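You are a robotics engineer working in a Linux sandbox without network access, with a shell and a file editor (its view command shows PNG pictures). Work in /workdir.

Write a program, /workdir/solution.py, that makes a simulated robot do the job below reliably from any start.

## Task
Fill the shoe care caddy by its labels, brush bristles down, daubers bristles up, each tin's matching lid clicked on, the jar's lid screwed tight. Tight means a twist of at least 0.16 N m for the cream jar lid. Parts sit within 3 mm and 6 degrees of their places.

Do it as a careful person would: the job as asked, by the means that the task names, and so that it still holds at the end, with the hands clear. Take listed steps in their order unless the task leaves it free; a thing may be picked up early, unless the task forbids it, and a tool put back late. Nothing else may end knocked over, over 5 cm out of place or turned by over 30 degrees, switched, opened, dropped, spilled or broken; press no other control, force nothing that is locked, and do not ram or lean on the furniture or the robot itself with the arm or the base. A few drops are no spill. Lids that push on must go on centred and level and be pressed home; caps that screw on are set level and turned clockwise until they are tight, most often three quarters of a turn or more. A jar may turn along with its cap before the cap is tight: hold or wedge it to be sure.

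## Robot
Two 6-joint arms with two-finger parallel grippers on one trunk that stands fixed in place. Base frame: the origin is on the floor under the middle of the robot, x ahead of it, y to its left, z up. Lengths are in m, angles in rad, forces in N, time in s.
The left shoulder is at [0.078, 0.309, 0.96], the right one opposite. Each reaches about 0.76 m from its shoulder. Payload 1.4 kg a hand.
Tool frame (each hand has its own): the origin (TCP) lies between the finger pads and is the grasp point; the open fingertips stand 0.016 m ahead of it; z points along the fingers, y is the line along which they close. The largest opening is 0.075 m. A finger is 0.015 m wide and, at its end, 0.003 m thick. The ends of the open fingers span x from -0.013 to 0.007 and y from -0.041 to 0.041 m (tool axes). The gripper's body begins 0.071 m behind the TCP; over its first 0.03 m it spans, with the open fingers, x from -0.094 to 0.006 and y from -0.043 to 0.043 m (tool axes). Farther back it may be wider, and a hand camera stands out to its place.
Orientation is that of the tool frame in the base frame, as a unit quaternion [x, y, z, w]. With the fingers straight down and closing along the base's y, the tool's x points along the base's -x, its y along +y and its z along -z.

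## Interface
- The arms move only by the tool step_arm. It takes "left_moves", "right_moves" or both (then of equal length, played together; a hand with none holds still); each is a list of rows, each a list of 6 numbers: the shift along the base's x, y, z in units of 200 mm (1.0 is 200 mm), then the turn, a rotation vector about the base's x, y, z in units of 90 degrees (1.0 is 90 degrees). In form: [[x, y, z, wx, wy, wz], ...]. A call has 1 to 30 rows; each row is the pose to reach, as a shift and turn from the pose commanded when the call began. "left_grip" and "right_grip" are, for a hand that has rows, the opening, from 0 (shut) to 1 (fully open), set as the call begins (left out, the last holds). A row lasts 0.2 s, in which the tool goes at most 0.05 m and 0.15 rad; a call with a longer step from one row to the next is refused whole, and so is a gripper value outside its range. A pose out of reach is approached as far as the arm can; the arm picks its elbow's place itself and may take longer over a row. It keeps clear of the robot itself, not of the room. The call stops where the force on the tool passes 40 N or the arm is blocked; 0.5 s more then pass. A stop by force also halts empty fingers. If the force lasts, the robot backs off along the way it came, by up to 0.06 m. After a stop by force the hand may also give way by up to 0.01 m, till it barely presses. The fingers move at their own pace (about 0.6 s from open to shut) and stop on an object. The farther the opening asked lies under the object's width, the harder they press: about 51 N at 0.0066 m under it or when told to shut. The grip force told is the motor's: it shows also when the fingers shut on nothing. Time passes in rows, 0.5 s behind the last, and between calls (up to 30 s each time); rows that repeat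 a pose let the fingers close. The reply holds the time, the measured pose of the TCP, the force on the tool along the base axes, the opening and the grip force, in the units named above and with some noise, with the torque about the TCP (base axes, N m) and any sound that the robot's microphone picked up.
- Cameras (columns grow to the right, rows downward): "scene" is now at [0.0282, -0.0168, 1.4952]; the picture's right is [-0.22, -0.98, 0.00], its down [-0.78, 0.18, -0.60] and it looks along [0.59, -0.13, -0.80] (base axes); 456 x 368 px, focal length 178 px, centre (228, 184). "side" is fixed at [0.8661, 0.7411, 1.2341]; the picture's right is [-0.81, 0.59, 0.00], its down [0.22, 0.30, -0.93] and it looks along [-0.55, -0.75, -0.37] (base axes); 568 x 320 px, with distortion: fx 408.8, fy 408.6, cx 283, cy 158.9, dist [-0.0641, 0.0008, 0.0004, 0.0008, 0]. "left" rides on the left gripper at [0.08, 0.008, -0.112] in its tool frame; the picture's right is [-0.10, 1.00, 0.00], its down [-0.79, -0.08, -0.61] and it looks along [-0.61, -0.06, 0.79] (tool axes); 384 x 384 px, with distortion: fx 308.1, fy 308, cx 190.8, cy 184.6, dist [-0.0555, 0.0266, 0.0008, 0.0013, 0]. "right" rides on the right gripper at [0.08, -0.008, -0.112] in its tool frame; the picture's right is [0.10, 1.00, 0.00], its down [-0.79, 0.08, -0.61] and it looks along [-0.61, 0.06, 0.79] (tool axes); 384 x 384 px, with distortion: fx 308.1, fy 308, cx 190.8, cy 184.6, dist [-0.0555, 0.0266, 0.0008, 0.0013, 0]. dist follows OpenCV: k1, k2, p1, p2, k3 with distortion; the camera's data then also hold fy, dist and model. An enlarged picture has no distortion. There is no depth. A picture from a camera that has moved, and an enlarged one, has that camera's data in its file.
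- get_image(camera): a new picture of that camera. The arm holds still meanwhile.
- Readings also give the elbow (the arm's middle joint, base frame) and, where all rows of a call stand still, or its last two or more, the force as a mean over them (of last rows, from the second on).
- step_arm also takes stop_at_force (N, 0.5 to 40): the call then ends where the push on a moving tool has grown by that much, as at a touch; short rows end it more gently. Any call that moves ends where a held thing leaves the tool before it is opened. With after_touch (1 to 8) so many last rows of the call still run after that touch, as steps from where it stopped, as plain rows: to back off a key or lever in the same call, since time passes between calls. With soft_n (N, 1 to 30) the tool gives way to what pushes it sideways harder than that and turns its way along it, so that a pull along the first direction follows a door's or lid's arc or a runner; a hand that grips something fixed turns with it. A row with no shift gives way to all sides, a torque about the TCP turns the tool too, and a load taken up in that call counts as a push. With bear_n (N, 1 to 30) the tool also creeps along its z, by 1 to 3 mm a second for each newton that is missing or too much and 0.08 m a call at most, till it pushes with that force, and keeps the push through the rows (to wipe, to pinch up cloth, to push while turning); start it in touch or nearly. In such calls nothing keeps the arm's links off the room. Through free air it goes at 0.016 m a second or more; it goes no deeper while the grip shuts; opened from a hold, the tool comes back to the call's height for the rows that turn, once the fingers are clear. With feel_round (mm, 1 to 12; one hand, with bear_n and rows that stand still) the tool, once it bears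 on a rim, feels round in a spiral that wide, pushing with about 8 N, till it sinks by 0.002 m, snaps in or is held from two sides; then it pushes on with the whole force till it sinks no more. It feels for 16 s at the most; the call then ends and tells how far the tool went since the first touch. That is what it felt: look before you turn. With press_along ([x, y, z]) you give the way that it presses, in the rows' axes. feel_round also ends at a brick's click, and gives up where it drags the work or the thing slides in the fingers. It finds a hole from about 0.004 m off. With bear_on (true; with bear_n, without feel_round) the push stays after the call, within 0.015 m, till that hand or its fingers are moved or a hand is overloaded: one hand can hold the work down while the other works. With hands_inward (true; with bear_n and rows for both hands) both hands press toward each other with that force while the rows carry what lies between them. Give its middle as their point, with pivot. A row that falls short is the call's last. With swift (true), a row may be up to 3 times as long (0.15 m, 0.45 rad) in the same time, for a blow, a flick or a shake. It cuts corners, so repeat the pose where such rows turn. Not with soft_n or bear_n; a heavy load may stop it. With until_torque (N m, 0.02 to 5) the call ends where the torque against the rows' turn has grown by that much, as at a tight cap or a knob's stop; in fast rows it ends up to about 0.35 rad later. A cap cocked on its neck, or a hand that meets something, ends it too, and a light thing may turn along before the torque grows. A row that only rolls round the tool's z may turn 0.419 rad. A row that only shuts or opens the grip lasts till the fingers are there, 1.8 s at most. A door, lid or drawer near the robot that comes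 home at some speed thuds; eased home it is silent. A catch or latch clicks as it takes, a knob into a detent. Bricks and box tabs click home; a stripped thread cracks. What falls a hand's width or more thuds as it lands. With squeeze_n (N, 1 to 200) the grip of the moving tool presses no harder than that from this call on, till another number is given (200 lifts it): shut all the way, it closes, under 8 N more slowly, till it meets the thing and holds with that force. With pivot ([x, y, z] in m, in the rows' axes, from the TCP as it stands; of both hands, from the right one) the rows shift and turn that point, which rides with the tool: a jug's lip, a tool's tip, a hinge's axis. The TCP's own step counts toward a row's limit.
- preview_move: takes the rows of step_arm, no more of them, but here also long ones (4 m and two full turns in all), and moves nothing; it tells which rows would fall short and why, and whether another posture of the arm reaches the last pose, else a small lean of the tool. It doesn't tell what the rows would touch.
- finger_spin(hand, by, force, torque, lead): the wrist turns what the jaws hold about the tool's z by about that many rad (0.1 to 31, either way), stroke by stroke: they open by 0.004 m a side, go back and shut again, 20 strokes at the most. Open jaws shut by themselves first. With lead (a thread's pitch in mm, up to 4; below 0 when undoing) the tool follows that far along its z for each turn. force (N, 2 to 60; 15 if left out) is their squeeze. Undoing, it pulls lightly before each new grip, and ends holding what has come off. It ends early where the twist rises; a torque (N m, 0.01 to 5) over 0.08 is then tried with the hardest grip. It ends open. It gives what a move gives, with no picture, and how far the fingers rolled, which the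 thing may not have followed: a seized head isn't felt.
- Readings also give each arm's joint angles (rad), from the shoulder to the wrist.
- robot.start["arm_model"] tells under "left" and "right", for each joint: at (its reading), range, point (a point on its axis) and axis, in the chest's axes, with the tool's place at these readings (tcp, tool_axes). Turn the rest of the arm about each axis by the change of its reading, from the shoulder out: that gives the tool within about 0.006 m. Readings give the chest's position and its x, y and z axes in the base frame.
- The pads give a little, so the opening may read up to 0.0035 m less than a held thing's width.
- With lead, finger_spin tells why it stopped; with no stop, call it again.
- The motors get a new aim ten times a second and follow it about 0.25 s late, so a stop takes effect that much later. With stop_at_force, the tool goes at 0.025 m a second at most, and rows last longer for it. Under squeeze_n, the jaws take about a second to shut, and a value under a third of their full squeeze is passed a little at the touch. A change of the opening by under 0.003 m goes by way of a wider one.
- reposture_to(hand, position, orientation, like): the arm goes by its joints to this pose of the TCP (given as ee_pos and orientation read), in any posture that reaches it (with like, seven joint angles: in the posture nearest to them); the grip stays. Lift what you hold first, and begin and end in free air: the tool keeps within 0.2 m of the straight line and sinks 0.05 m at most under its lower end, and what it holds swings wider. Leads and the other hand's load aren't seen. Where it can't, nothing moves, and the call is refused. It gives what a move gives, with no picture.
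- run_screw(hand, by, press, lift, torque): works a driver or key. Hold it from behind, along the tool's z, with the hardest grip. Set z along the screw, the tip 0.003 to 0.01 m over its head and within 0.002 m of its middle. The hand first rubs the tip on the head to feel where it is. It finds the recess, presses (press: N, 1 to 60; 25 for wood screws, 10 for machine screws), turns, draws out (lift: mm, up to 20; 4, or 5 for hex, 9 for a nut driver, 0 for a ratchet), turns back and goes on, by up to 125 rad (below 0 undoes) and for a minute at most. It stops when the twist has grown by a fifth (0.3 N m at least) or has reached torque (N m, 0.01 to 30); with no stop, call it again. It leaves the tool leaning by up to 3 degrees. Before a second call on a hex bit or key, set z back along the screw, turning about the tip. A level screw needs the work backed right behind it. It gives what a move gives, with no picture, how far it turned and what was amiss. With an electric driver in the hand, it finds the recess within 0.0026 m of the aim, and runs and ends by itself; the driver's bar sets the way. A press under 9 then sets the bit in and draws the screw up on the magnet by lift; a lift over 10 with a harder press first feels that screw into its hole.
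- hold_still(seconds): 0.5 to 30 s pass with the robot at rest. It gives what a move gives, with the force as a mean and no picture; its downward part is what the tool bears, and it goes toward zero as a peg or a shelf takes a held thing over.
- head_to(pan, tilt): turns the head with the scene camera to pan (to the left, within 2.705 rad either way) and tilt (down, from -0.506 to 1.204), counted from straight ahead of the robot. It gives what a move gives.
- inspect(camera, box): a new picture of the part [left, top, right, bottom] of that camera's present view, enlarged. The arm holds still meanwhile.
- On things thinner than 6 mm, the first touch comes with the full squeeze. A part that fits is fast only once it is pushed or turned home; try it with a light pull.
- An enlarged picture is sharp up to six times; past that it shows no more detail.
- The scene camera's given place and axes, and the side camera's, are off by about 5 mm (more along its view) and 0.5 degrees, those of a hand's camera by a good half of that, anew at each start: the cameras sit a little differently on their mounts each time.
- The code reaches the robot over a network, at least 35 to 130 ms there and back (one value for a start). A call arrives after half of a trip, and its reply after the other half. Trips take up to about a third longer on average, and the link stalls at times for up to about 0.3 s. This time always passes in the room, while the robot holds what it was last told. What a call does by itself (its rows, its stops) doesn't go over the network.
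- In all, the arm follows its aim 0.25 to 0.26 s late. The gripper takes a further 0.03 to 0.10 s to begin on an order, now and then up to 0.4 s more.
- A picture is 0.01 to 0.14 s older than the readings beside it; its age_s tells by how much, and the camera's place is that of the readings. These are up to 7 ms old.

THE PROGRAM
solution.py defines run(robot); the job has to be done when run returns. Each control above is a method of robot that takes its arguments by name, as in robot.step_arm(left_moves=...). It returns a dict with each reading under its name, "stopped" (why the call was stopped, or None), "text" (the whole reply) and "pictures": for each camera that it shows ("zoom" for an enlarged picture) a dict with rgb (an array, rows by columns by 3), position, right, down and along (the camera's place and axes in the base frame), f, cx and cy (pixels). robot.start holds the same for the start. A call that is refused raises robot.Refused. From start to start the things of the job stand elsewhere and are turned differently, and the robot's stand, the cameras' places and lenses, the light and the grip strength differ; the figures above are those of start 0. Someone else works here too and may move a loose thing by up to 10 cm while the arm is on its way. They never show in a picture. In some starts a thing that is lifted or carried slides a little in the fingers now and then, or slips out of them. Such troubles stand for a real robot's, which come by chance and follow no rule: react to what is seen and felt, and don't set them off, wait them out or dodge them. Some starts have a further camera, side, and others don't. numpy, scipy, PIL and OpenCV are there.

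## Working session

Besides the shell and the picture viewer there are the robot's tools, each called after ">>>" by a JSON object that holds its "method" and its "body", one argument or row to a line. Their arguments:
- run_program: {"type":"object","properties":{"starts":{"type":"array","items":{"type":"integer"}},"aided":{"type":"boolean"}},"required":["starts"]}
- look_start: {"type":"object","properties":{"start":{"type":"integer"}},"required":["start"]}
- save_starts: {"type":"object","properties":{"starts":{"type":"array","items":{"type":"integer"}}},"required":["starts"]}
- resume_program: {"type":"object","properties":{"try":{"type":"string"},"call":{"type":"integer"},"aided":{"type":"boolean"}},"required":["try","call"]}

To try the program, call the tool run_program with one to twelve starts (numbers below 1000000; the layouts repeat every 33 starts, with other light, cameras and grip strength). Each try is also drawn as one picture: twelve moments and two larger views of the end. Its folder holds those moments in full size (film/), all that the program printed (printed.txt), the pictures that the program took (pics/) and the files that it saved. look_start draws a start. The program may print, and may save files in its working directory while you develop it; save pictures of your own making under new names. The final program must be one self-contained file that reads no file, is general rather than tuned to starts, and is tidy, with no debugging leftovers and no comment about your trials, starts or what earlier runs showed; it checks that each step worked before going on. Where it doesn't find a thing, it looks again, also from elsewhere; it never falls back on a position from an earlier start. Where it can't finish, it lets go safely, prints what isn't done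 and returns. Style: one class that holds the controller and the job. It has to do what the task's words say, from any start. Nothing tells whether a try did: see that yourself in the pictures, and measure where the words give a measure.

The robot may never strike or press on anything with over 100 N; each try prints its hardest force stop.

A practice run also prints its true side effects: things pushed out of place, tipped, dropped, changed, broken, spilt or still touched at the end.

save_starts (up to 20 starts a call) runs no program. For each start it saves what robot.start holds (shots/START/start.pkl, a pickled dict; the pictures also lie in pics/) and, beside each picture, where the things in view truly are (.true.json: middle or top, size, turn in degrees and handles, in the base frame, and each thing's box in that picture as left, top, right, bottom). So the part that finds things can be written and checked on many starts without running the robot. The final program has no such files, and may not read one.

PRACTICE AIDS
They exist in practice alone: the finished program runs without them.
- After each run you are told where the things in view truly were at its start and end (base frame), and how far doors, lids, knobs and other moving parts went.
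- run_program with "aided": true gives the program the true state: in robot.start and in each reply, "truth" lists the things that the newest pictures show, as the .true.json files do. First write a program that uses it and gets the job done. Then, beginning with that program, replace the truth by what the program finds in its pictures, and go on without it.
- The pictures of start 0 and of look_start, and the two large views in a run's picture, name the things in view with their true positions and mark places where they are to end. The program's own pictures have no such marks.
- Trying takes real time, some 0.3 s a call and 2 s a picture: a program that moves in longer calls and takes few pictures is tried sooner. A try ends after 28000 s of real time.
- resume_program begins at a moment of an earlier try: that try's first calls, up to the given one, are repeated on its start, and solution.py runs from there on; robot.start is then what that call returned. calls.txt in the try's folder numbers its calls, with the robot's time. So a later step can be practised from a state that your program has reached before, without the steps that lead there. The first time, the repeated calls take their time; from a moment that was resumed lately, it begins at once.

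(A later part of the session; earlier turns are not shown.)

```bash
cd /workdir; cat src/c_vision.py src/d_survey.py
```

```text
    # ------------------------------------------------------------ pictures

    @staticmethod
    def view_of(picture, camera):
        """A picture with the pose of its camera."""
        return Record(image=picture['rgb'].astype(np.float32), camera=camera, f=picture['f'],
                      centre=np.array([picture['cx'], picture['cy']]) - 0.5, gain=np.ones(3), hand=None)

    @staticmethod
    def project(view, points):
        p = (points - view.camera[:3, 3]) @ view.camera[:3, :3]
        return p[..., :2] / np.maximum(p[..., 2:], 1e-3) * view.f + view.centre

    @staticmethod
    def sample(image, pixels):
        flat = pixels.reshape(-1, 2).astype(np.float32)
        grid = np.resize(flat, (len(flat) // 512 + 1, 512, 2))
        values = cv2.remap(image, grid, None, cv2.INTER_LINEAR, borderMode=cv2.BORDER_REPLICATE)
        return values.reshape(-1, *image.shape[2:])[:len(flat)].reshape(pixels.shape[:-1] + image.shape[2:])

    @staticmethod
    def framed(view, pixels, margin=3):
        return ((pixels > margin) & (pixels < np.array(view.image.shape[1::-1]) - 1 - margin)).all(-1)

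    @staticmethod
    def likeness(colours, paints, side):
        """How well balanced colours fit the paints with these indices, on faces that are so far upright (0 to 1)."""
        def hue(c):
            c = c + 0.08 * c.sum(-1, keepdims=True) + 6
            return np.log(c[..., ::2] / c[..., 1:2])

        side = np.asarray(side, float)
        seen, wanted = hue(colours) - side[..., None] * SIDE_HUE, hue(TYPICAL[paints])
        share = np.clip((seen * wanted).sum(-1) / ((wanted ** 2).sum(-1) + 1e-6), 0.8 - 0.15 * side, 1.2)
        miss = norm(seen - share[..., None] * wanted) / (0.06 + 0.06 * side + 0.12 * norm(wanted))
        shade = (colours.sum(-1) + 1) / TYPICAL[paints].sum(-1) / (1 - side * (1 - SIDE_SHADE))
        off = np.log(np.clip(shade, DARKEST[paints] + 1e-6, BRIGHTEST[paints]) / shade) / 0.2
        return np.where(np.asarray(paints) > 0, np.exp(-0.5 * (miss ** 2 + off ** 2)), 1.0)

    def any_likeness(self, colours, paints):
        return np.maximum(self.likeness(colours, paints, 0), self.likeness(colours, paints, 1))

    def visible(self, view, points, solids=(), fixtures=True):
        """Which points the view shows, past the gripper, the caddy and the given (shape, pose) solids."""
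        pixels = self.project(view, points)
        shown = self.framed(view, pixels)
        if view.hand:
            cover = self.sample(view.hand.mask, pixels)
            outside = abs(apply(inv(view.hand.tool), points)[:, 1]) > view.hand.opening / 2 - 0.5 * MM
            shown &= (cover < 1.5) & ~((cover > 0) & outside)
        steps = np.array([1.5, 3, 5, 8, 12, 17, 23, 30, 39, 50, 63, 78, 96, 118]) * MM
        sight = view.camera[:3, 3] - points[shown, None]
        rays = points[shown, None] + unit(sight) * steps[:, None]
        if view.hand:
            rays = np.concatenate([rays, points[shown, None] + sight * np.arange(0.4, 0.95, 0.06)[:, None]], 1)
        depth = box_distance(rays, FIXTURES) if fixtures else np.ones(rays.shape[:2])
        for shape, T in solids:
            depth = np.minimum(depth, shape_distance(shape, T, rays))
        shown[shown] = depth.min(1, initial=1.0) > -0.25 * MM
        return shown

    def edge_candidates(self, view, edges, axes, spread, reach):
        """The steps in colour across each expected edge, and how a motion about the axes shifts that edge."""
        pixels = self.project(view, edges.points)
        along = unit(self.project(view, edges.points + 1e-4 * edges.tangents) - pixels)
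        across = along[:, ::-1] * [1, -1]
        across *= np.sign(((self.project(view, edges.points + 1e-4 * edges.outward) - pixels) * across)
                          .sum(1))[:, None]
        nudges = axes @ pose(*np.split(spread.T * 0.01, 2, 1)) @ inv(axes)
        jacobian = ((self.project(view, apply(nudges, edges.points)) - pixels) * across).sum(-1).T * 100
        width = np.clip(reach * np.median(norm(jacobian)), 3.5, 90)
        pitch = 0.5 if width < 12 else 1.0
        offsets = np.arange(-round(width / pitch) - 8, round(width / pitch) + 9) * pitch
        line = pixels[:, None] + offsets[:, None] * across[:, None]
        profile = sum(self.sample(view.image, line + k * along[:, None]) for k in (-1, 0, 1)) * view.gain / 3
        n = round(1 / pitch)
        step = np.roll(profile, -n, 1) - np.roll(profile, n, 1)
        size = norm(step)
        before, after = np.roll(size, 1, 1), np.roll(size, -1, 1)
        peak = (size >= before) & (size > after) & (size > 7) & (abs(offsets) <= width) & self.framed(view, line)
        contrast = size / (norm(profile) + 60)
        strength = np.where(peak, contrast / (contrast + 0.12), 0)
        row = np.arange(len(pixels))[:, None]
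        best = np.argsort(-strength, 1)[:, :10]
        place = offsets + 0.5 * pitch * (after - before) / np.maximum(2 * size - before - after, 1e-6)

        inner, outer = edges.paints[:, :1], edges.paints[:, 1:]
        agrees = (unit(step[row, best]) * unit(TYPICAL[outer] - TYPICAL[inner])).sum(-1)
        fits_in = self.any_likeness(profile[row, np.maximum(best - 3 * n, 0)], inner)
        beyond = profile[row, np.minimum(best + 3 * n, len(offsets) - 1)]
        fits_out = np.where(outer > 0, self.any_likeness(beyond, outer), 1 - self.any_likeness(beyond, inner))
        polarity = np.where(outer > 0, np.clip(agrees * 2, 0, 1), 1.0)
        polarity = np.where(inner == PAINTS.index('pocket'), np.maximum(polarity, 0.5), polarity)
        strength = strength[row, best] * (0.25 + 0.75 * fits_in) * (0.5 + 0.5 * fits_out) * polarity
        return Record(jacobian=jacobian, places=place[row, best], strength=strength, width=np.full(len(pixels), width))

    def align(self, views, edges_in, axes, spread):
        """Finds the small motion about the axes that lays expected edges on those in the pictures.

        edges_in(view, motion) gives the visible edges after a motion; spread is a root of the motion's
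        covariance. The result holds the motion, its six numbers, their covariance and the share of edges met.
        """
        x = np.zeros(6)
        fit = Record(motion=np.eye(4), step=x, covariance=spread @ spread.T, support=0.0, count=0)
        for reach, tries in ((2.5, 48), (0.8, 16), (0.0, 1), (0.0, 1)):
            seen = [(view, edges_in(view, fit.motion)) for view in views]
            seen = [self.edge_candidates(view, edges, axes, spread, reach)
                    for view, edges in seen if len(edges.points)]
            if not seen:
                break
            found = joined(seen)
            J, n = found.jacobian, len(found.width)
            worth = min(1.0, 40 / n)
            steps = self.random.normal(size=(tries, 6)) * reach / 2.2 * (np.arange(tries) > 0)[:, None]
            widest = max(found.width.max() / 6, 1.0)
            for scale in np.geomspace(widest, max(widest / 3, 0.6), 7):
                miss = found.places - (steps @ J.T)[..., None]
                pull = found.strength * np.exp(-0.5 * (miss / scale) ** 2)
                total = pull.sum(-1)
                weight = pull / (total[..., None] + 0.15) * worth / (0.6 * scale) ** 2
                information = (J.T * weight.sum(-1)[:, None]) @ J
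                push = (weight * miss).sum(-1) @ J - (x + steps)
                steps += np.linalg.solve(information + np.eye(6), push[..., None])[..., 0]
            best = np.argmax(worth * np.log1p(total / 0.15).sum(1) - 0.5 * ((x + steps) ** 2).sum(1))
            x = x + steps[best]
            fit = Record(motion=axes @ pose(*np.split(spread @ x, 2)) @ inv(axes), step=spread @ x,
                         covariance=spread @ np.linalg.solve(information[best] + np.eye(6), spread.T),
                         support=float(np.mean(total[best] / (total[best] + 0.15))), count=n)
        return fit

    def fit_shape(self, views, shape, T, sigma, axes=None, others=(), fixtures=True):
        """Refines the pose of a solid; sigma (mm, degrees) is about the axes, or else about its middle."""
        def edges_in(view, motion):
            edges = outline(shape, motion @ T, view.camera[:3, 3])
            return picked(edges, self.visible(view, edges.points, [(shape, motion @ T), *others], fixtures))

        if axes is None:
            axes = pose(middle(shape, T))
        spread = np.diag(np.array(sigma) * np.repeat([MM, DEG], 3))
        if shape.round:
            own = axes[:3, :3].T @ T[:3, 2]
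            spread[3:] -= np.outer(own, own) @ spread[3:]
        fit = self.align(views, edges_in, axes, spread)
        fit.pose = fit.motion @ T
        return fit

    def colour_fit(self, view, shape, T, others=()):
        """How well the solid's paints show where expected, less how far they spill past its outline."""
        eye = view.camera[:3, 3]
        solids = [(shape, T), *others]
        points = apply(T, shape.skin.points)
        normals = shape.skin.normals @ T[:3, :3].T
        facing = (normals * unit(eye - points)).sum(1)
        shown = (facing > 0.15) & self.visible(view, points, solids)
        edges = outline(shape, T, eye)
        edges = picked(edges, (edges.paints[:, 1] == 0) & self.visible(view, edges.points, solids))
        if shown.sum() < 12 or len(edges.points) < 6:
            return 0.0
        paints = shape.skin.paints[shown]
        fits = self.likeness(self.sample(view.image, self.project(view, points[shown])) * view.gain, paints,
                             np.clip(1.2 - 1.4 * normals[shown, 2], 0, 1))
        weight = TRUST[paints] * facing[shown] / np.sqrt(np.bincount(paints, facing[shown])[paints])
        beyond = self.sample(view.image, self.project(view, edges.points + 4 * MM * unit(edges.outward)))
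        spill = self.likeness(beyond * view.gain, edges.paints[:, 0], 0)
        return float(np.average(fits, weights=weight) - 0.4 * spill.mean())

    def print_fit(self, view, T, others=()):
        """How well the block's print shows on its top, and on no other face."""
        score = 0.0
        for index, face in enumerate(T @ BLOCK_FACES):
            line, blank = (apply(face, np.array([(x, y, 0) for x in range(-12, 13) for y in ys]) * MM)
                           for ys in ((-2, -1, 0, 1, 2), (-7.5, 7.5)))
            if (face[:3, 2] @ unit(view.camera[:3, 3] - face[:3, 3]) > 0.2
                    and self.visible(view, np.vstack([line, blank]), others).mean() > 0.9):
                dark, light = (self.sample(view.image, self.project(view, p)).mean() for p in (line, blank))
                ink = np.clip((0.96 - dark / light) / 0.1, 0, 1)
                score += ink - 0.6 if index == 0 else -ink
        return score

    def balance(self, view, gain):
        """Scales the view's colours so that the board has its own; keeps the given gain if it is out of sight."""
        grid = np.mgrid[BOARD[0] + 0.01:BOARD[1]:0.012, BOARD[2] + 0.01:BOARD[3]:0.012, :1].reshape(3, -1).T
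        grid = grid[(ground_height(grid) < MM) & self.visible(view, grid)]
        red, green, blue = colours = self.sample(view.image, self.project(view, grid)).T
        board = (green > red) & (green < 1.35 * red) & (green > 1.08 * blue) & (green < 1.7 * blue) & (green > 60)
        view.gain = TYPICAL[PAINTS.index('board')] / np.median(colours[:, board], 1) if board.sum() > 12 else gain

    def label_contrast(self, view, motions):
        """How much brighter than their surroundings the labels look after each motion of the caddy."""
        light = np.log(cv2.GaussianBlur(view.image[..., 2], (0, 0), 1.5) + 15)
        labels = picked(LABELS, slice(None, None, 3))
        inside, outside = (self.project(view, apply(motions, labels.points + step * MM * labels.outward))
                           for step in (-3.5, 4.5))
        contrast = np.clip(self.sample(light, inside) - self.sample(light, outside), -0.5, 0.7)
        shown = self.framed(view, inside) & self.framed(view, outside)
        return (contrast * shown).sum(-1)

    def fit_landmarks(self, view, axes, spread, guess=np.eye(4)):
        """The motion from where the view expects the caddy and the board to where it shows them."""
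        def edges_in(seen_from, motion):
            edges = carried(motion @ guess, marks)
            return picked(edges, self.framed(seen_from, self.project(seen_from, edges.points)))

        from_guess = Record(**{**vars(view), 'camera': inv(guess) @ view.camera})
        steep = unit(from_guess.camera[:3, 3] - LANDMARKS.points)[:, 2] > 0.12
        marks = picked(LANDMARKS, steep & self.visible(from_guess, LANDMARKS.points, self.solids()))
        fit = self.align([view], edges_in, axes, spread)
        fit.motion = fit.motion @ guess
        return fit

    # ------------------------------------------------------------ finding things

    def zoom(self, camera, lens, pixels, most=6.0):
        """An enlarged picture of the camera that just takes in these pixels of its plain view."""
        size = np.array(lens['rgb'].shape[1::-1], float)
        low, high = pixels.min(0), pixels.max(0)
        half = size / 2 * np.clip(((high - low) / size).max(), 1 / most, 1)
        centre = np.clip((low + high) / 2, half, size - half)
        box = np.r_[centre - half, centre + half].round().astype(int).tolist()
        return self.call('inspect', camera=camera, box=box)['pictures']['zoom']

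    def scene_view(self, points, tiles=1):
        """One view of these points through the head camera, joined from enlarged pictures side by side."""
        pixels = self.project(self.view_of(self.scene.lens, self.scene.camera), points)
        (left, top), (right, bottom) = pixels.min(0), pixels.max(0)
        cuts = np.linspace(left, right, tiles + 1)
        parts = [self.view_of(self.zoom('scene', self.scene.lens, np.array([(a - 2, top), (b + 2, bottom)])),
                              self.scene.camera) for a, b in zip(cuts, cuts[1:])]
        for view in parts:
            self.balance(view, self.scene.gain)
            self.scene.gain = view.gain
        if tiles == 1:
            return view
        size = np.array(view.image.shape[1::-1])
        low = np.min([-p.centre * view.f / p.f for p in parts], 0)
        high = np.max([(size - 1 - p.centre) * view.f / p.f for p in parts], 0)
        grid = np.stack(np.meshgrid(np.arange(low[0], high[0]), np.arange(low[1], high[1])), -1)
        spots = [grid * p.f / view.f + p.centre for p in parts]
        nearest = np.argmax([np.minimum(s, size - 1 - s).min(-1) for s in spots], 0)
        image = np.choose(nearest[..., None], [self.sample(p.image, s) * p.gain for p, s in zip(parts, spots)])
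        return Record(**{**vars(view), 'image': image.astype(np.float32), 'centre': -low, 'gain': np.ones(3)})

    def find_caddy(self):
        """Finds the caddy by its labels and makes its frame that of the job."""
        for pan in (0.0, -0.5, 0.5):
            self.call('head_to', pan=pan, tilt=1.0)
            lens = self.call('get_image', camera='scene')['pictures']['scene']
            camera = frame(lens['position'], lens['right'], lens['down'], lens['along'])
            self.scene = Record(lens=lens, camera=camera, gain=np.ones(3), view=None)
            view = self.scene_view(apply(spin(Z, pan), np.array(rectangle(0.2, 0.7, -0.42, 0.3, BOARD_HEIGHT))))
            places = apply(spin(Z, pan), np.mgrid[0.28:0.66:0.005, -0.32:0.22:0.005, :1].reshape(3, -1).T)
            guesses = []
            for yaw in np.arange(-24, 25, 4) * DEG:
                tries = pose(places + BOARD_HEIGHT * Z, (pan + yaw) * Z)
                contrast = self.label_contrast(view, tries)
                guesses.append((contrast.max(), tries[contrast.argmax()]))
            caddy = max(guesses, key=lambda guess: guess[0])[1]
            view.camera = inv(caddy) @ camera
            self.balance(view, view.gain)
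            fit = self.fit_landmarks(view, np.eye(4), np.diag([4 * MM, 4 * MM, 12 * MM, 0.4 * DEG, 0.4 * DEG, 2 * DEG]))
            if fit.support > 0.35:
                caddy = caddy @ fit.motion
                self.scene.camera = inv(caddy) @ camera
                self.base = inv(pose(caddy[:3, 3], np.arctan2(caddy[1, 0], caddy[0, 0]) * Z))
                return True
        return False

    def overview(self):
        """A sharp view of the whole work area through the head camera."""
        corners = np.array(rectangle(*WORK_AREA[:5]) + rectangle(*WORK_AREA[:4], WORK_AREA[5]))
        view = self.scene_view(corners, tiles=3)
        fit = self.fit_landmarks(view, np.eye(4), np.diag([1.5 * MM, 1.5 * MM, 5 * MM] + [0.3 * DEG] * 3))
        if fit.support > 0.3:
            view.camera = self.scene.camera = inv(fit.motion) @ view.camera
        self.scene.view = view
        return view

    def sameness(self, view, part):
        """A map of what looks as it did when the part was last picked up, or else at the first overview."""
        if view.hand:
            return np.zeros(view.image.shape[:2], np.float32)
        old = part.before = part.before or view
        grid = np.stack(np.meshgrid(*map(np.arange, view.image.shape[1::-1])), -1)
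        then = self.sample(old.image, (grid - view.centre) * old.f / view.f + old.centre) * old.gain
        now, then = (cv2.GaussianBlur(image.astype(np.float32), (0, 0), 1.2) for image in (view.image * view.gain, then))
        return cv2.blur(np.clip(2 - norm(now - then) / (norm(then) + 60) / 0.06, 0, 1), (9, 9))

    def unlikeliness(self, view, maps, part, points, aloft):
        """How unlikely the part is where nothing has changed: up on other things, or anywhere once it was picked up."""
        return (0.2 * aloft + 0.3 * part.picked) * self.sample(maps['same'], self.project(view, points))

    def paint_maps(self, view):
        colours = cv2.GaussianBlur(view.image, (0, 0), 0.8) * view.gain
        wanted = np.unique(np.concatenate([p.shape.paints for p in self.parts]))
        return {paint: self.likeness(colours, paint, 0.3).astype(np.float32) for paint in wanted}

    def likely_places(self, view, maps, shape, others):
        """The free places of the work area near which the view shows the rarest of the solid's main paints."""
        places = np.mgrid[WORK_AREA[0]:WORK_AREA[1]:0.006, WORK_AREA[2]:WORK_AREA[3]:0.006, :1].reshape(3, -1).T
        middles = places + (ground_height(places) + shape.half.min() / 2)[:, None] * Z
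        pixels = self.project(view, middles + (shape.height - shape.half.min()) / 2 * Z)
        free = self.framed(view, pixels) & (box_distance(places, KEEP_OUT) > 0.005)
        for other, T in others:
            free &= shape_distance(other, T, middles) > 0
        shares = np.bincount(shape.skin.paints, (1 + shape.skin.normals[:, 2]) ** 2)
        main = min(np.nonzero(shares > 0.15 * shares.sum())[0], key=lambda paint: self.sample(maps[paint], pixels).mean())
        reach = int(max(*2 * shape.half, shape.height) * view.f / (view.camera[2, 3] + 0.1))
        near = cv2.dilate(cv2.blur(maps[main], (5, 5)), np.ones((reach, reach)))
        return places[free & (self.sample(near, pixels) > 0.3)]

    def guesses(self, view, maps, part, turns, places, effort):
        """The likeliest few poses, by colour alone, of a part that rests at one of the places."""
        shape, found = part.shape, []
        for turn in turns:
            origins = places + Z * (ground_height(places) - apply(turn, shape.hull)[:, 2].min())[:, None]
            scores = -self.unlikeliness(view, maps, part, origins, ground_height(places) > MM)
            for group in np.array_split(np.argsort(origins[:, 1]), 4):
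                eye = view.camera[:3, 3] - origins[group].mean(0)
                skin = picked(shape.skin, slice(None, None, 3))
                points = apply(turn, skin.points)
                shown = ((skin.normals @ turn[:3, :3].T * unit(eye - points)).sum(1) > 0.25)
                edges = picked(outline(shape, turn, eye), slice(None, None, 3))
                edges = picked(edges, edges.paints[:, 1] == 0)
                for spots, paints, weight in (
                        (points[shown], skin.paints[shown], 1.0),
                        (edges.points + 7 * MM * unit(edges.outward), edges.paints[:, 0], -0.5)):
                    shares = TRUST * np.sqrt(np.bincount(paints, minlength=len(PAINTS)))
                    for paint in np.unique(paints):
                        pixels = self.project(view, origins[group, None] + spots[paints == paint])
                        hits = self.sample(maps[paint], pixels) * self.framed(view, pixels)
                        scores[group] += weight * hits.mean(1) * shares[paint] / shares.sum()
            for _ in range(2 * effort + (len(turns) == 1)):
                best = scores.argmax()
                found.append((scores[best], pose(origins[best]) @ turn))
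                scores[norm(origins - origins[best]) < 0.025] = -1
        return [T for score, T in sorted(found, key=lambda guess: -guess[0])[:effort * (3 + len(turns) // 3)]
                if score > 0.12]

    def judged(self, view, part, T, sigma, others=()):
        """A refined pose of the part, with a merit from its edges and its colours."""
        fit = self.fit_shape([view], part.shape, T, sigma, others=others)
        fit.part = part
        fit.merit = fit.support + self.colour_fit(view, part.shape, fit.pose, others) if fit.count > 12 else 0.0
        fit.merit -= ODDNESS[part.kind][round(slope(fit.pose) / (90 * DEG))]
        if not self.berths_near(part, fit.pose):
            sunk = -ground_distance(apply(fit.pose, part.shape.skin.points)).min()
            fit.merit -= np.clip(sunk / 0.02 - 0.1, 0, 0.6)
        if part.kind == 'block':
            fit.merit += 0.3 * self.print_fit(view, fit.pose, others)
        return fit

    def at_rest(self, view, part, T, spread, others):
        """Fits of the part lying flat on each level that the line of sight meets near this pose."""
        shape, fits = part.shape, []
        sight = middle(shape, T) - view.camera[:3, 3]
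        guesses = pose(np.arange(-44, 48, 4)[:, None] * MM * sight / sight[2]) @ T
        starts = np.array([resting(shape, guess) for guess in guesses])
        misses = abs(middle(shape, starts) - middle(shape, guesses))[:, 2]
        while not fits or misses.min() < 4 * MM:
            start = starts[misses.argmin()]
            misses[abs(starts[:, 2, 3] - start[2, 3]) < 4 * MM] = np.inf
            near = self.fit_shape([view], shape, start, (spread, spread, 1, 1.5, 1.5, 2 * spread), others=others)
            for flat in [resting(shape, near.pose), start][:2 - alike(near.pose, start, 2 * MM, 5 * DEG)]:
                fits.append(self.judged(view, part, flat, (1, 1, 0.3, 0.6, 0.6, 2), others))
        return fits

    def aslant(self, view, part, T, spread, others):
        """Fits of the part in any attitude, at each place along the line of sight where it comes to rest."""
        shape = part.shape
        T = self.fit_shape([view], shape, T, (spread, spread, spread, 5, 5, 2 * spread), others=others).pose
        sight = middle(shape, T) - view.camera[:3, 3]
        slid = pose(np.arange(40, -41, -2)[:, None] * MM * sight / sight[2]) @ T
        free = contacts(shape, slid, others)[1].min(1) > -1.5 * MM
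        landings = list(slid[:-1][free[:-1] & ~free[1:]]) * (not self.berths_near(part, T))
        fits = [self.judged(view, part, start, (1, 1, 1, 2, 2, 2), others) for start in landings or [T]]
        for fit in fits:
            fit.merit -= min(0.04 + wobble(shape, fit.pose, others) / 0.025, 0.22)
        return fits

    def berths(self, part):
        """The part's seat, and for a dauber the stands too."""
        stands = [pose((x * MM, y * MM, 0)) for x, y in STANDS if part.kind == 'dauber']
        return stands + [self.seat_of(part)] * (part.on is None or part.on.done)

    def berths_near(self, part, T):
        return [berth for berth in self.berths(part) if norm(middle(part.shape, berth) - middle(part.shape, T)) < 0.015]

    def in_berth(self, view, part, T, others):
        fit = self.judged(view, part, T, (0.8, 0.8, 1.0 if part.on else 0.4, 1, 1, 1), others)
        fit.merit += 0.1
        return fit

    def located(self, view, part, T, spread, others=()):
        """The best fit of a part near this pose: in a berth, flat on the ground, or aslant."""
        fits = [self.in_berth(view, part, turned_like(part.shape, berth, T), others)
                for berth in self.berths_near(part, T)]
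        on_caddy = part.picked and not fits and ground_height(apply(T, part.shape.hull)).max() > MM
        fits += self.at_rest(view, part, T, spread, others)
        for start in [T, *tippings(part.shape, T, on_caddy)]:
            fits += self.aslant(view, part, start, spread, others)
        best = max(fits, key=lambda fit: fit.merit)
        for other in lookalikes(part, best.pose):
            for fit in self.at_rest(view, part, other, spread, others) + self.aslant(view, part, other, spread, others):
                fit.merit -= 0.03
                fits.append(fit)
        return max(fits, key=lambda fit: fit.merit)

    def sightings(self, view, maps, part, others, effort):
        """Poses at which the view may show the part, each with its merit."""
        maps = {**maps, 'same': self.sameness(view, part)}
        found = [self.in_berth(view, part, T, others) for T in self.berths(part)]
        for fit in found[:len(found) - part.placed]:
            fit.merit -= self.unlikeliness(view, maps, part, apply(fit.pose, part.shape.skin.points), False).mean()
        if part.done:
            found[-1].merit += 0.3
        elif part.last is not None:
            found.append(self.judged(view, part, part.last, [0.7] * 6, others))
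            found[-1].merit += 0.3
        places = self.likely_places(view, maps, part.shape, others)
        rough = []
        for turns in resting_turns(part.shape) * (len(places) > 4):
            for T in self.guesses(view, maps, part, turns, places, effort):
                rough.append(self.judged(view, part, T, (4, 4, 1.5, 3, 3, 8), others))
                away = unit((T[:3, 3] - view.camera[:3, 3]) * (1, 1, 0))
                rough += [self.judged(view, part, pose(step * MM * away) @ T, (2, 2, 0.5, 1, 1, 3), others)
                          for step in (0, -7, 7)[:(2 * effort - 1) * (len(turns) == 1)]]
        tried = []
        for fit in sorted(rough, key=lambda fit: -fit.merit):
            centre = middle(part.shape, fit.pose)
            if len(tried) < 4 * effort and sum(norm(centre - other) < 0.02 for other in tried) <= effort:
                tried.append(centre)
                found.append(self.located(view, part, fit.pose, 3, others))
                skin = apply(found[-1].pose, part.shape.skin.points)
                found[-1].merit -= self.unlikeliness(view, maps, part, skin, skin[:, 2].min() > 5 * MM).mean()
        return found

    def find_parts(self, view, wanted):
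        """Gives each wanted part the best pose that the view offers and no likelier part claims."""
        maps = self.paint_maps(view) if wanted else None
        for part in wanted:
            part.last, part.pose = part.pose, None
        for effort, enough in ((1, 1.25), (2, 0.8)):
            found = [fit for part in wanted if part.pose is None
                     for fit in self.sightings(view, maps, part, self.solids(), effort)]
            for fit in sorted(found, key=lambda fit: -fit.merit):
                part = fit.part
                skin = apply(fit.pose, part.shape.skin.points)
                if part.pose is None and fit.merit > enough and all(
                        np.mean(shape_distance(shape, T, skin) < -MM) < 0.04 for shape, T in self.solids(part.on)):
                    part.pose = fit.pose

    def survey(self):
        """Parks the arms, checks that each part is where it was, and looks for those that are not."""
        self.park()
        view = self.overview()
        shown = [part for part in self.parts if not any(p.on is part and self.seated(p, 2) for p in self.parts)]
        doubtful = [part for part in shown if part.pose is None
                    or self.judged(view, part, part.pose, [0.7] * 6, self.solids(part)).merit < 1.1]
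        self.find_parts(view, doubtful)
        for part in doubtful:
            if part.done and part.pose is None:
                part.pose = self.seat_of(part)
            self.take_stock(part)

    def take_stock(self, part):
        """A part is done once the hand has felt it go home and a picture shows it there."""
        part.done = part.placed and self.seated(part)
        if part.done:
            part.pose = self.seat_of(part)

    def search(self):
        """Looks over the table through the hand cameras for the parts that the head camera does not show."""
        for x, y in [(x, y) for y in (0.3, -0.3, 0.1, -0.1, 0.47, -0.47) for x in (-0.1, 0.09)]:
            missing = [part for part in self.parts if part.pose is None]
            arm = self.arms[y < 0]
            if missing and self.face(arm, np.array([x, y, 0]), 0.16):
                self.find_parts(self.look(arm), missing)
```

```bash
cd /workdir; cat src/e_arm.py
```

```text
    # ------------------------------------------------------------ the arms

    def new_arm(self, name, side):
        start = self.robot.start
        stand = pose((0.06, 0.3 * side, 0.96))
        lens = start['pictures'][name]
        right, along = np.array([-0.0975 * side, 0.9952, 0]), np.array([-0.609, -0.0597 * side, 0.791])
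        q = np.delete(start[f'{name}_joint angles'], 2)
        return Record(name=name, side=side, stand=stand, q=q, aim=stand @ links(side, q)[-1],
                      lead=np.tile(FRICTION_LEAD, (2, 1)), kick=np.tile(KICK_THRESHOLD, (2, 1)), sag=SAG.copy(),
                      slack=np.zeros(6),
                      error=ERROR_MEAN.copy(), covariance=np.diag(ERROR_SPREAD ** 2), seen_at=q,
                      lens=lens, mount=frame((0.08, 0.0078 * side, -0.1116), right, np.cross(along, right), along),
                      gain=np.ones(3), opening=start[f'{name}_grip_width'], force=np.zeros(3), moment=np.zeros(3),
                      held=None, hold=None, taken=None, drag=np.inf)

    def call(self, control, **arguments):
        """Uses one of the robot's controls and takes in the readings that come back."""
        self.reply = reply = getattr(self.robot, control)(**arguments)
        self.sounds += str(reply.get('heard') or '')
        for arm in self.arms:
            if f'{arm.name}_ee_pos' in reply:
                q = self.read_motors(arm, reply)
                arm.slack = self.slack_at(arm, q)
                arm.q, arm.opening = q, reply[f'{arm.name}_grip_width']
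                arm.force, arm.moment = (np.array(reply[f'{arm.name}_{key}']) for key in ('wrist_force', 'moment'))
        return reply

    @staticmethod
    def read_motors(arm, reply):
        """Motor angles, refined beyond their rounding by the finer reading of the tool's pose."""
        q = np.delete(reply[f'{arm.name}_joint angles'], 2)
        read = pose(reply[f'{arm.name}_ee_pos'], Rotation.from_quat(reply[f'{arm.name}_orientation']).as_rotvec())
        rounding = np.repeat([0.1 * MM, 0.11 * DEG], 3)
        miss = gap(arm.stand @ links(arm.side, q)[-1], read) / rounding
        J = jacobian(arm.side, q, np.eye(4)).T / rounding
        return q + np.linalg.solve(J @ J.T + np.eye(6) / (0.1 * DEG) ** 2, J @ miss)

    @staticmethod
    def slack_at(arm, q):
        """On which side of its play each gear will lie once the motor has gone to q."""
        return np.clip(arm.slack - (q - arm.q) / PLAY, -1, 1)

    def links_at(self, arm, q, error=None):
        """Where the arm's links truly are at motor angles q."""
        e = arm.error if error is None else error
        angles = q + e[..., :6] + e[..., 6:12] * (q - JOINT_MIDDLE) + e[..., 12:18] * self.slack_at(arm, q)
        stand = self.base @ arm.stand @ pose(e[..., 18:21], e[..., 21:24])
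        chain = [stand @ link for link in links(arm.side, angles)]
        chain[-1] = moved(chain[-1], e[..., 24:] * self.nearness(arm, q)[..., None])
        return chain

    @staticmethod
    def nearness(arm, q):
        return np.exp(-norm(q - arm.seen_at) / 0.4)

    def tool_at(self, arm, q=None):
        return self.links_at(arm, arm.q if q is None else q)[-1]

    def motors_for(self, arm, tool):
        """Motor angles that truly bring the tool to these poses; NaN where out of reach."""
        e = arm.error
        stand = inv(self.base @ arm.stand @ pose(e[18:21], e[21:24]))
        rest = np.zeros(6)
        for _ in range(2):
            angles = joints(arm.side, stand @ moved(tool, -rest))
            q = (angles - e[:6] + e[6:12] * JOINT_MIDDLE) / (1 + e[6:12])
            way = q - (arm.q + e[12:18] * arm.slack)
            q = np.where(abs(way) < 0.02 * DEG, arm.q, q + e[12:18] * np.sign(way))
            rest = e[24:] * np.nan_to_num(self.nearness(arm, q))[..., None]
        return q

    def reaches(self, arm, tool):
        return joint_room(self.motors_for(arm, tool)) > -0.03

    def run_rows(self, arm, aims, **options):
        """Leads the motors through a list of aims, in rows that the robot accepts; tells whether all were run."""
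        aims = np.array(aims)
        if not np.isfinite(aims).all():
            return False
        aims = np.clip(aims - arm.sag, JOINT_LOW - 0.035, JOINT_HIGH + 0.035)
        poses = np.array([arm.aim, *arm.stand @ links(arm.side, aims)[-1]])
        steps = gap(poses[:-1], poses[1:])
        cuts = np.maximum(norm(steps[:, :3]) / 0.046, norm(steps[:, 3:]) / 0.14).astype(int) + 1
        poses = np.array([moved(poses[k], steps[k] * (i + 1) / n) for k, n in enumerate(cuts) for i in range(n)])
        for first in range(0, len(poses), 30):
            chunk = poses[first:first + 30]
            rows = gap(arm.aim, chunk) / np.repeat([0.2, np.pi / 2], 3)
            arm.aim = chunk[-1]
            if not self.step(arm, rows.tolist(), **options):
                return False
        return True

    def step(self, arm, rows, **options):
        """Plays rows on one arm; tells whether they ran to their end."""
        reply = self.call('step_arm', **{f'{arm.name}_moves': rows}, **options)
        if reply['stopped'] or any('out of reach' in key for key in reply):
            self.reset_aim(arm)
            return False
        return True

    def reset_aim(self, arm):
        """Commands the pose at which the arm stands, after a call that has left its aim elsewhere."""
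        for away in (0.0, 0.005, 0.015, 0.03):
            arm.aim = pose((away, 0, away)) @ arm.stand @ links(arm.side, arm.q)[-1]
            try:
                self.call('reposture_to', hand=arm.name, position=arm.aim[:3, 3].tolist(),
                          orientation=Rotation.from_matrix(arm.aim[:3, :3]).as_quat().tolist(),
                          like=np.insert(arm.q, 2, 0).tolist())
                return
            except self.robot.Refused:
                arm.aim = arm.stand @ links(arm.side, arm.q)[-1]

    def glide(self, arm, path, rest=2, free=True, **options):
        """Follows a path of motor angles, each aim ahead by the joint's friction; learns that in free moves."""
        path, start = np.array(path), arm.q
        steps = np.diff(np.vstack([start, path]), axis=0)
        heading = np.sign(steps) * (abs(steps).sum(0) > 0.03 * DEG)
        aims = path + heading * np.where(heading > 0, arm.lead[1], arm.lead[0]) * burden(path)
        done = self.run_rows(arm, [*aims, *[aims[-1]] * rest, path[-1]], **options)
        if done and free and rest:
            for j in np.nonzero(abs(steps[-3:].sum(0)) > 0.4 * DEG)[0]:
                way = int(heading[-1, j] > 0)
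                short = heading[-1, j] * (path[-1, j] - arm.q[j]) / burden(arm.q)[j]
                arm.lead[way, j] = np.clip(arm.lead[way, j] + 0.3 * short, 0.3 * FRICTION_LEAD[j], 2 * FRICTION_LEAD[j])
        return done

    def kick(self, arm, step):
        """Moves the motors by small steps, with a kick too brief for them to stick and slip."""
        start, way, each = arm.q, (step > 0).astype(int), np.arange(6)
        size = arm.kick[way, each] * burden(start) + abs(step) / KICK_SHARE / (1 + abs(step) / (3 * DEG))
        if not self.run_rows(arm, [start + np.sign(step) * size, start + step]):
            return False
        gone = arm.q - start
        short = np.clip((abs(step) - np.sign(step) * gone) / KICK_SHARE, -0.7 * DEG, 0.7 * DEG)
        short += 0.1 * DEG * (abs(gone) < 0.04 * DEG) * (step != 0)
        arm.kick[way, each] = np.clip(arm.kick[way, each] + 0.3 * short / burden(start), 0.5 * KICK_THRESHOLD,
                                      1.6 * KICK_THRESHOLD)
        slipped = gone * (step == 0) * (abs(gone) > 0.12 * DEG)
        arm.sag = np.clip(arm.sag + 0.8 * slipped - 0.12 * np.sign(step) * short, -FRICTION_LEAD, 1.5 * FRICTION_LEAD)
        return True

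    def straight(self, arm, goal, pace=0.012):
        """Motor angles along a straight line to the tool pose, as far as the arm can follow it."""
        start = self.tool_at(arm)
        step = gap(start, goal)
        count = int(max(norm(step[:3]) / pace, norm(step[3:]) / (5 * pace))) + 1
        path = self.motors_for(arm, moved(start, step * np.arange(1, count + 1)[:, None] / count))
        reached = joint_room(path) > -0.03
        path, reached = path[reached.argmax():], reached[reached.argmax():]
        return path[np.logical_and.accumulate(reached)] if reached[0] else arm.q[None]

    def settle(self, arm, goal, tolerance, hold=pose(NIP), along=Z, tries=10):
        """Brings a frame on the tool to a nearby pose in free air; tells the miss in units of the tolerance.

        The tolerance (mm, degrees) is sideways of the direction along, in height, in tilt and in yaw.
        """
        side, height, tilt, yaw = tolerance
        weights = np.eye(6)
        weights[:2, 2] = -along[:2] / along[2]
        weights /= np.array([side * MM, side * MM, height * MM, tilt * DEG, tilt * DEG, yaw * DEG])[:, None]
        axes = np.kron(np.eye(2), self.base[:3, :3])
        free, learnt, misses = True, (arm.kick.copy(), arm.sag.copy()), []
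        if not self.reaches(arm, goal @ inv(hold)):
            tries = min(tries, 2)
        for attempt in range(tries + 1):
            miss = weights @ gap(self.tool_at(arm) @ hold, goal)
            worst = max(norm(miss[:2]), abs(miss[2]), norm(miss[3:5]) / 1.3, abs(miss[5]))
            misses.append(worst)
            if worst < 1 or attempt == tries or not free or attempt > 2 and min(misses[-3:]) > max(4, 0.8 * misses[-4]):
                if worst > 2:
                    arm.kick, arm.sag = learnt
                return worst
            J = weights @ axes @ jacobian(arm.side, arm.q, hold)
            levers, chosen = norm(J.T), J * JOINT_CHOICES[:, None]
            steps = np.linalg.solve(chosen.swapaxes(1, 2) @ chosen + np.diag((0.1 * levers) ** 2 + 1e-3),
                                    (miss @ chosen)[..., None])[..., 0]
            scatter = (KICK_SCATTER * JOINT_CHOICES + 0.1 * abs(steps)) * levers
            step = steps[np.argmin(norm(miss - steps @ J.T) ** 2 + (0.3 + 0.1 * attempt) * norm(scatter) ** 2)]
            if max(norm(miss[3:5]) / 1.3, abs(miss[5])) > 1:
                step = np.linalg.lstsq(J, miss, rcond=1e-3)[0]
            if abs(step).max() > 1.3 * DEG:
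                free = self.glide(arm, self.straight(arm, goal @ inv(hold)))
            else:
                free = self.kick(arm, step + (step != 0) * arm.error[12:18] * (np.sign(step) + arm.slack))

    def bear(self, arm, poses, force):
        """Leads the held part through poses at which it is in touch, while it presses down with a force."""
        path = self.motors_for(arm, poses @ inv(arm.hold))
        push = np.array([-force * jacobian(arm.side, q, arm.hold)[2] for q in path]) / STIFFNESS
        heading = np.sign(np.diff(np.vstack([arm.q, path]), axis=0)) * (abs(path[-1] - arm.q) > 0.3 * DEG)
        aims = path + push + heading * arm.lead.mean(0) * burden(path)
        return self.run_rows(arm, [*aims, aims[-1], aims[-1]])

    def grip(self, arm, opening, rows=3):
        self.step(arm, [[0] * 6] * rows, **{f'{arm.name}_grip': float(np.clip(opening / FULL_OPENING, 0, 1))})

    # ------------------------------------------------------------ the hand cameras

    def gripper_mask(self, arm, view):
        """Marks the pixels that the fingers (1) and the gripper's body (2) cover."""
        seen_from_tool = Record(**{**vars(view), 'camera': arm.mount})
        finger = np.array(FINGER_OUTLINE + [(-66, 0, -70), (7, 0, -70), (7, 25, -70)]) * MM + arm.opening / 2 * Y
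        body = np.array([(8, y, z) for y in (-80, 80) for z in (-54, -100)]) * MM
        mask = np.zeros(view.image.shape[:2], np.uint8)
        for value, corners in ((1, finger), (1, finger * (1, -1, 1)), (2, body)):
            pixels = np.clip(self.project(seen_from_tool, corners), -4000, 4000).round().astype(np.int32)
            cv2.fillConvexPoly(mask, cv2.convexHull(pixels), value)
        return cv2.dilate(mask, np.ones((5, 5))).astype(np.float32)

    def hand_view(self, arm, around=None):
        """A picture through the hand camera, whole or enlarged round some points."""
        plain = self.view_of(arm.lens, self.tool_at(arm) @ arm.mount)
        pixels = np.array([(0, 0), plain.image.shape[1::-1]]) if around is None else self.project(plain, around)
        picture = self.zoom(arm.name, arm.lens, pixels, most=3.0)
        view = self.view_of(picture, self.tool_at(arm) @ arm.mount)
        view.hand = Record(mask=self.gripper_mask(arm, view), tool=self.tool_at(arm), opening=arm.opening)
        self.balance(view, arm.gain)
        arm.gain = view.gain
        return view

    def fit_mount(self, arm, views):
        """Finds the hand camera's true place on the gripper from the outlines of the fingers."""
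        sides = []
        for side in (-1, 1):
            corners = (np.array(FINGER_OUTLINE) + arm.opening / MM / 2 * Y) * (1, side, 1)
            sides += [contour(corners[:3], ('black', 'any'), False, 2.5, side * X),
                      contour(corners[2:], ('black', 'any'), False, 2.5, -Y)]
            sides[-1].outward = np.cross(sides[-1].tangents, Y)
            sides[-2].outward = np.tile(side * Y, (len(sides[-2].points), 1))
        edges = joined(sides)
        views = [Record(**{**vars(view), 'camera': arm.mount}) for view in views]
        fit = self.align(views, lambda _, motion: carried(motion, edges), arm.mount,
                         np.diag([2 * MM, 2 * MM, 4 * MM] + [0.3 * DEG] * 3))
        if fit.support > 0.2:
            arm.mount = inv(fit.motion) @ arm.mount
        return fit

    def calibrate(self, arm, view):
        """Learns the arm's errors from where its camera sees the caddy and the board."""
        fade = np.r_[np.ones(24), [self.nearness(arm, arm.q)] * 6]
        arm.error, arm.seen_at = arm.error * fade, arm.q
        arm.covariance = arm.covariance * np.outer(fade, fade) + np.diag((1 - fade ** 2) * ERROR_SPREAD ** 2)

        def linearised(error):
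            tools = self.links_at(arm, arm.q, error + np.vstack([np.zeros(30), 1e-5 * np.eye(30)]))[-1]
            J = gap(tools[0], tools[1:]).T / 1e-5
            noise = np.diag(np.repeat([0.15 * MM, 0.05 * DEG], 3) ** 2)
            return tools[0], J, J @ arm.covariance @ J.T + noise

        tool, J, covariance = linearised(arm.error)
        view.camera, view.hand.tool = tool @ arm.mount, tool
        axes, spread = pose(tool[:3, 3]), np.linalg.cholesky(covariance)
        if np.trace(covariance[:3, :3]) < (7 * MM) ** 2 or self.visible(view, LABELS.points).sum() < 70:
            fit = self.fit_landmarks(view, axes, spread)
        else:
            tries = axes @ pose(*np.split(self.random.normal(size=(30000, 6)) @ spread.T, 2, 1)) @ inv(axes)
            near = np.diag([3 * MM, 3 * MM, 8 * MM] + [1.5 * DEG] * 3)
            fit = max((self.fit_landmarks(view, axes, near, guess)
                       for guess in tries[np.argsort(-self.label_contrast(view, tries))[:6]]),
                      key=lambda fit: fit.support * fit.count)
        if fit.support < 0.4 or fit.count < 12:
            return fit
        seen, error = inv(fit.motion) @ tool, arm.error
        for _ in range(3):
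            tool, J, covariance = linearised(error)
            gain = arm.covariance @ J.T @ np.linalg.inv(covariance)
            error = arm.error + gain @ (gap(tool, seen) + J @ (error - arm.error))
        arm.error = error
        arm.covariance = arm.covariance - gain @ (covariance - fit.covariance) @ gain.T
        view.camera, view.hand.tool = seen @ arm.mount, seen
        return fit
```

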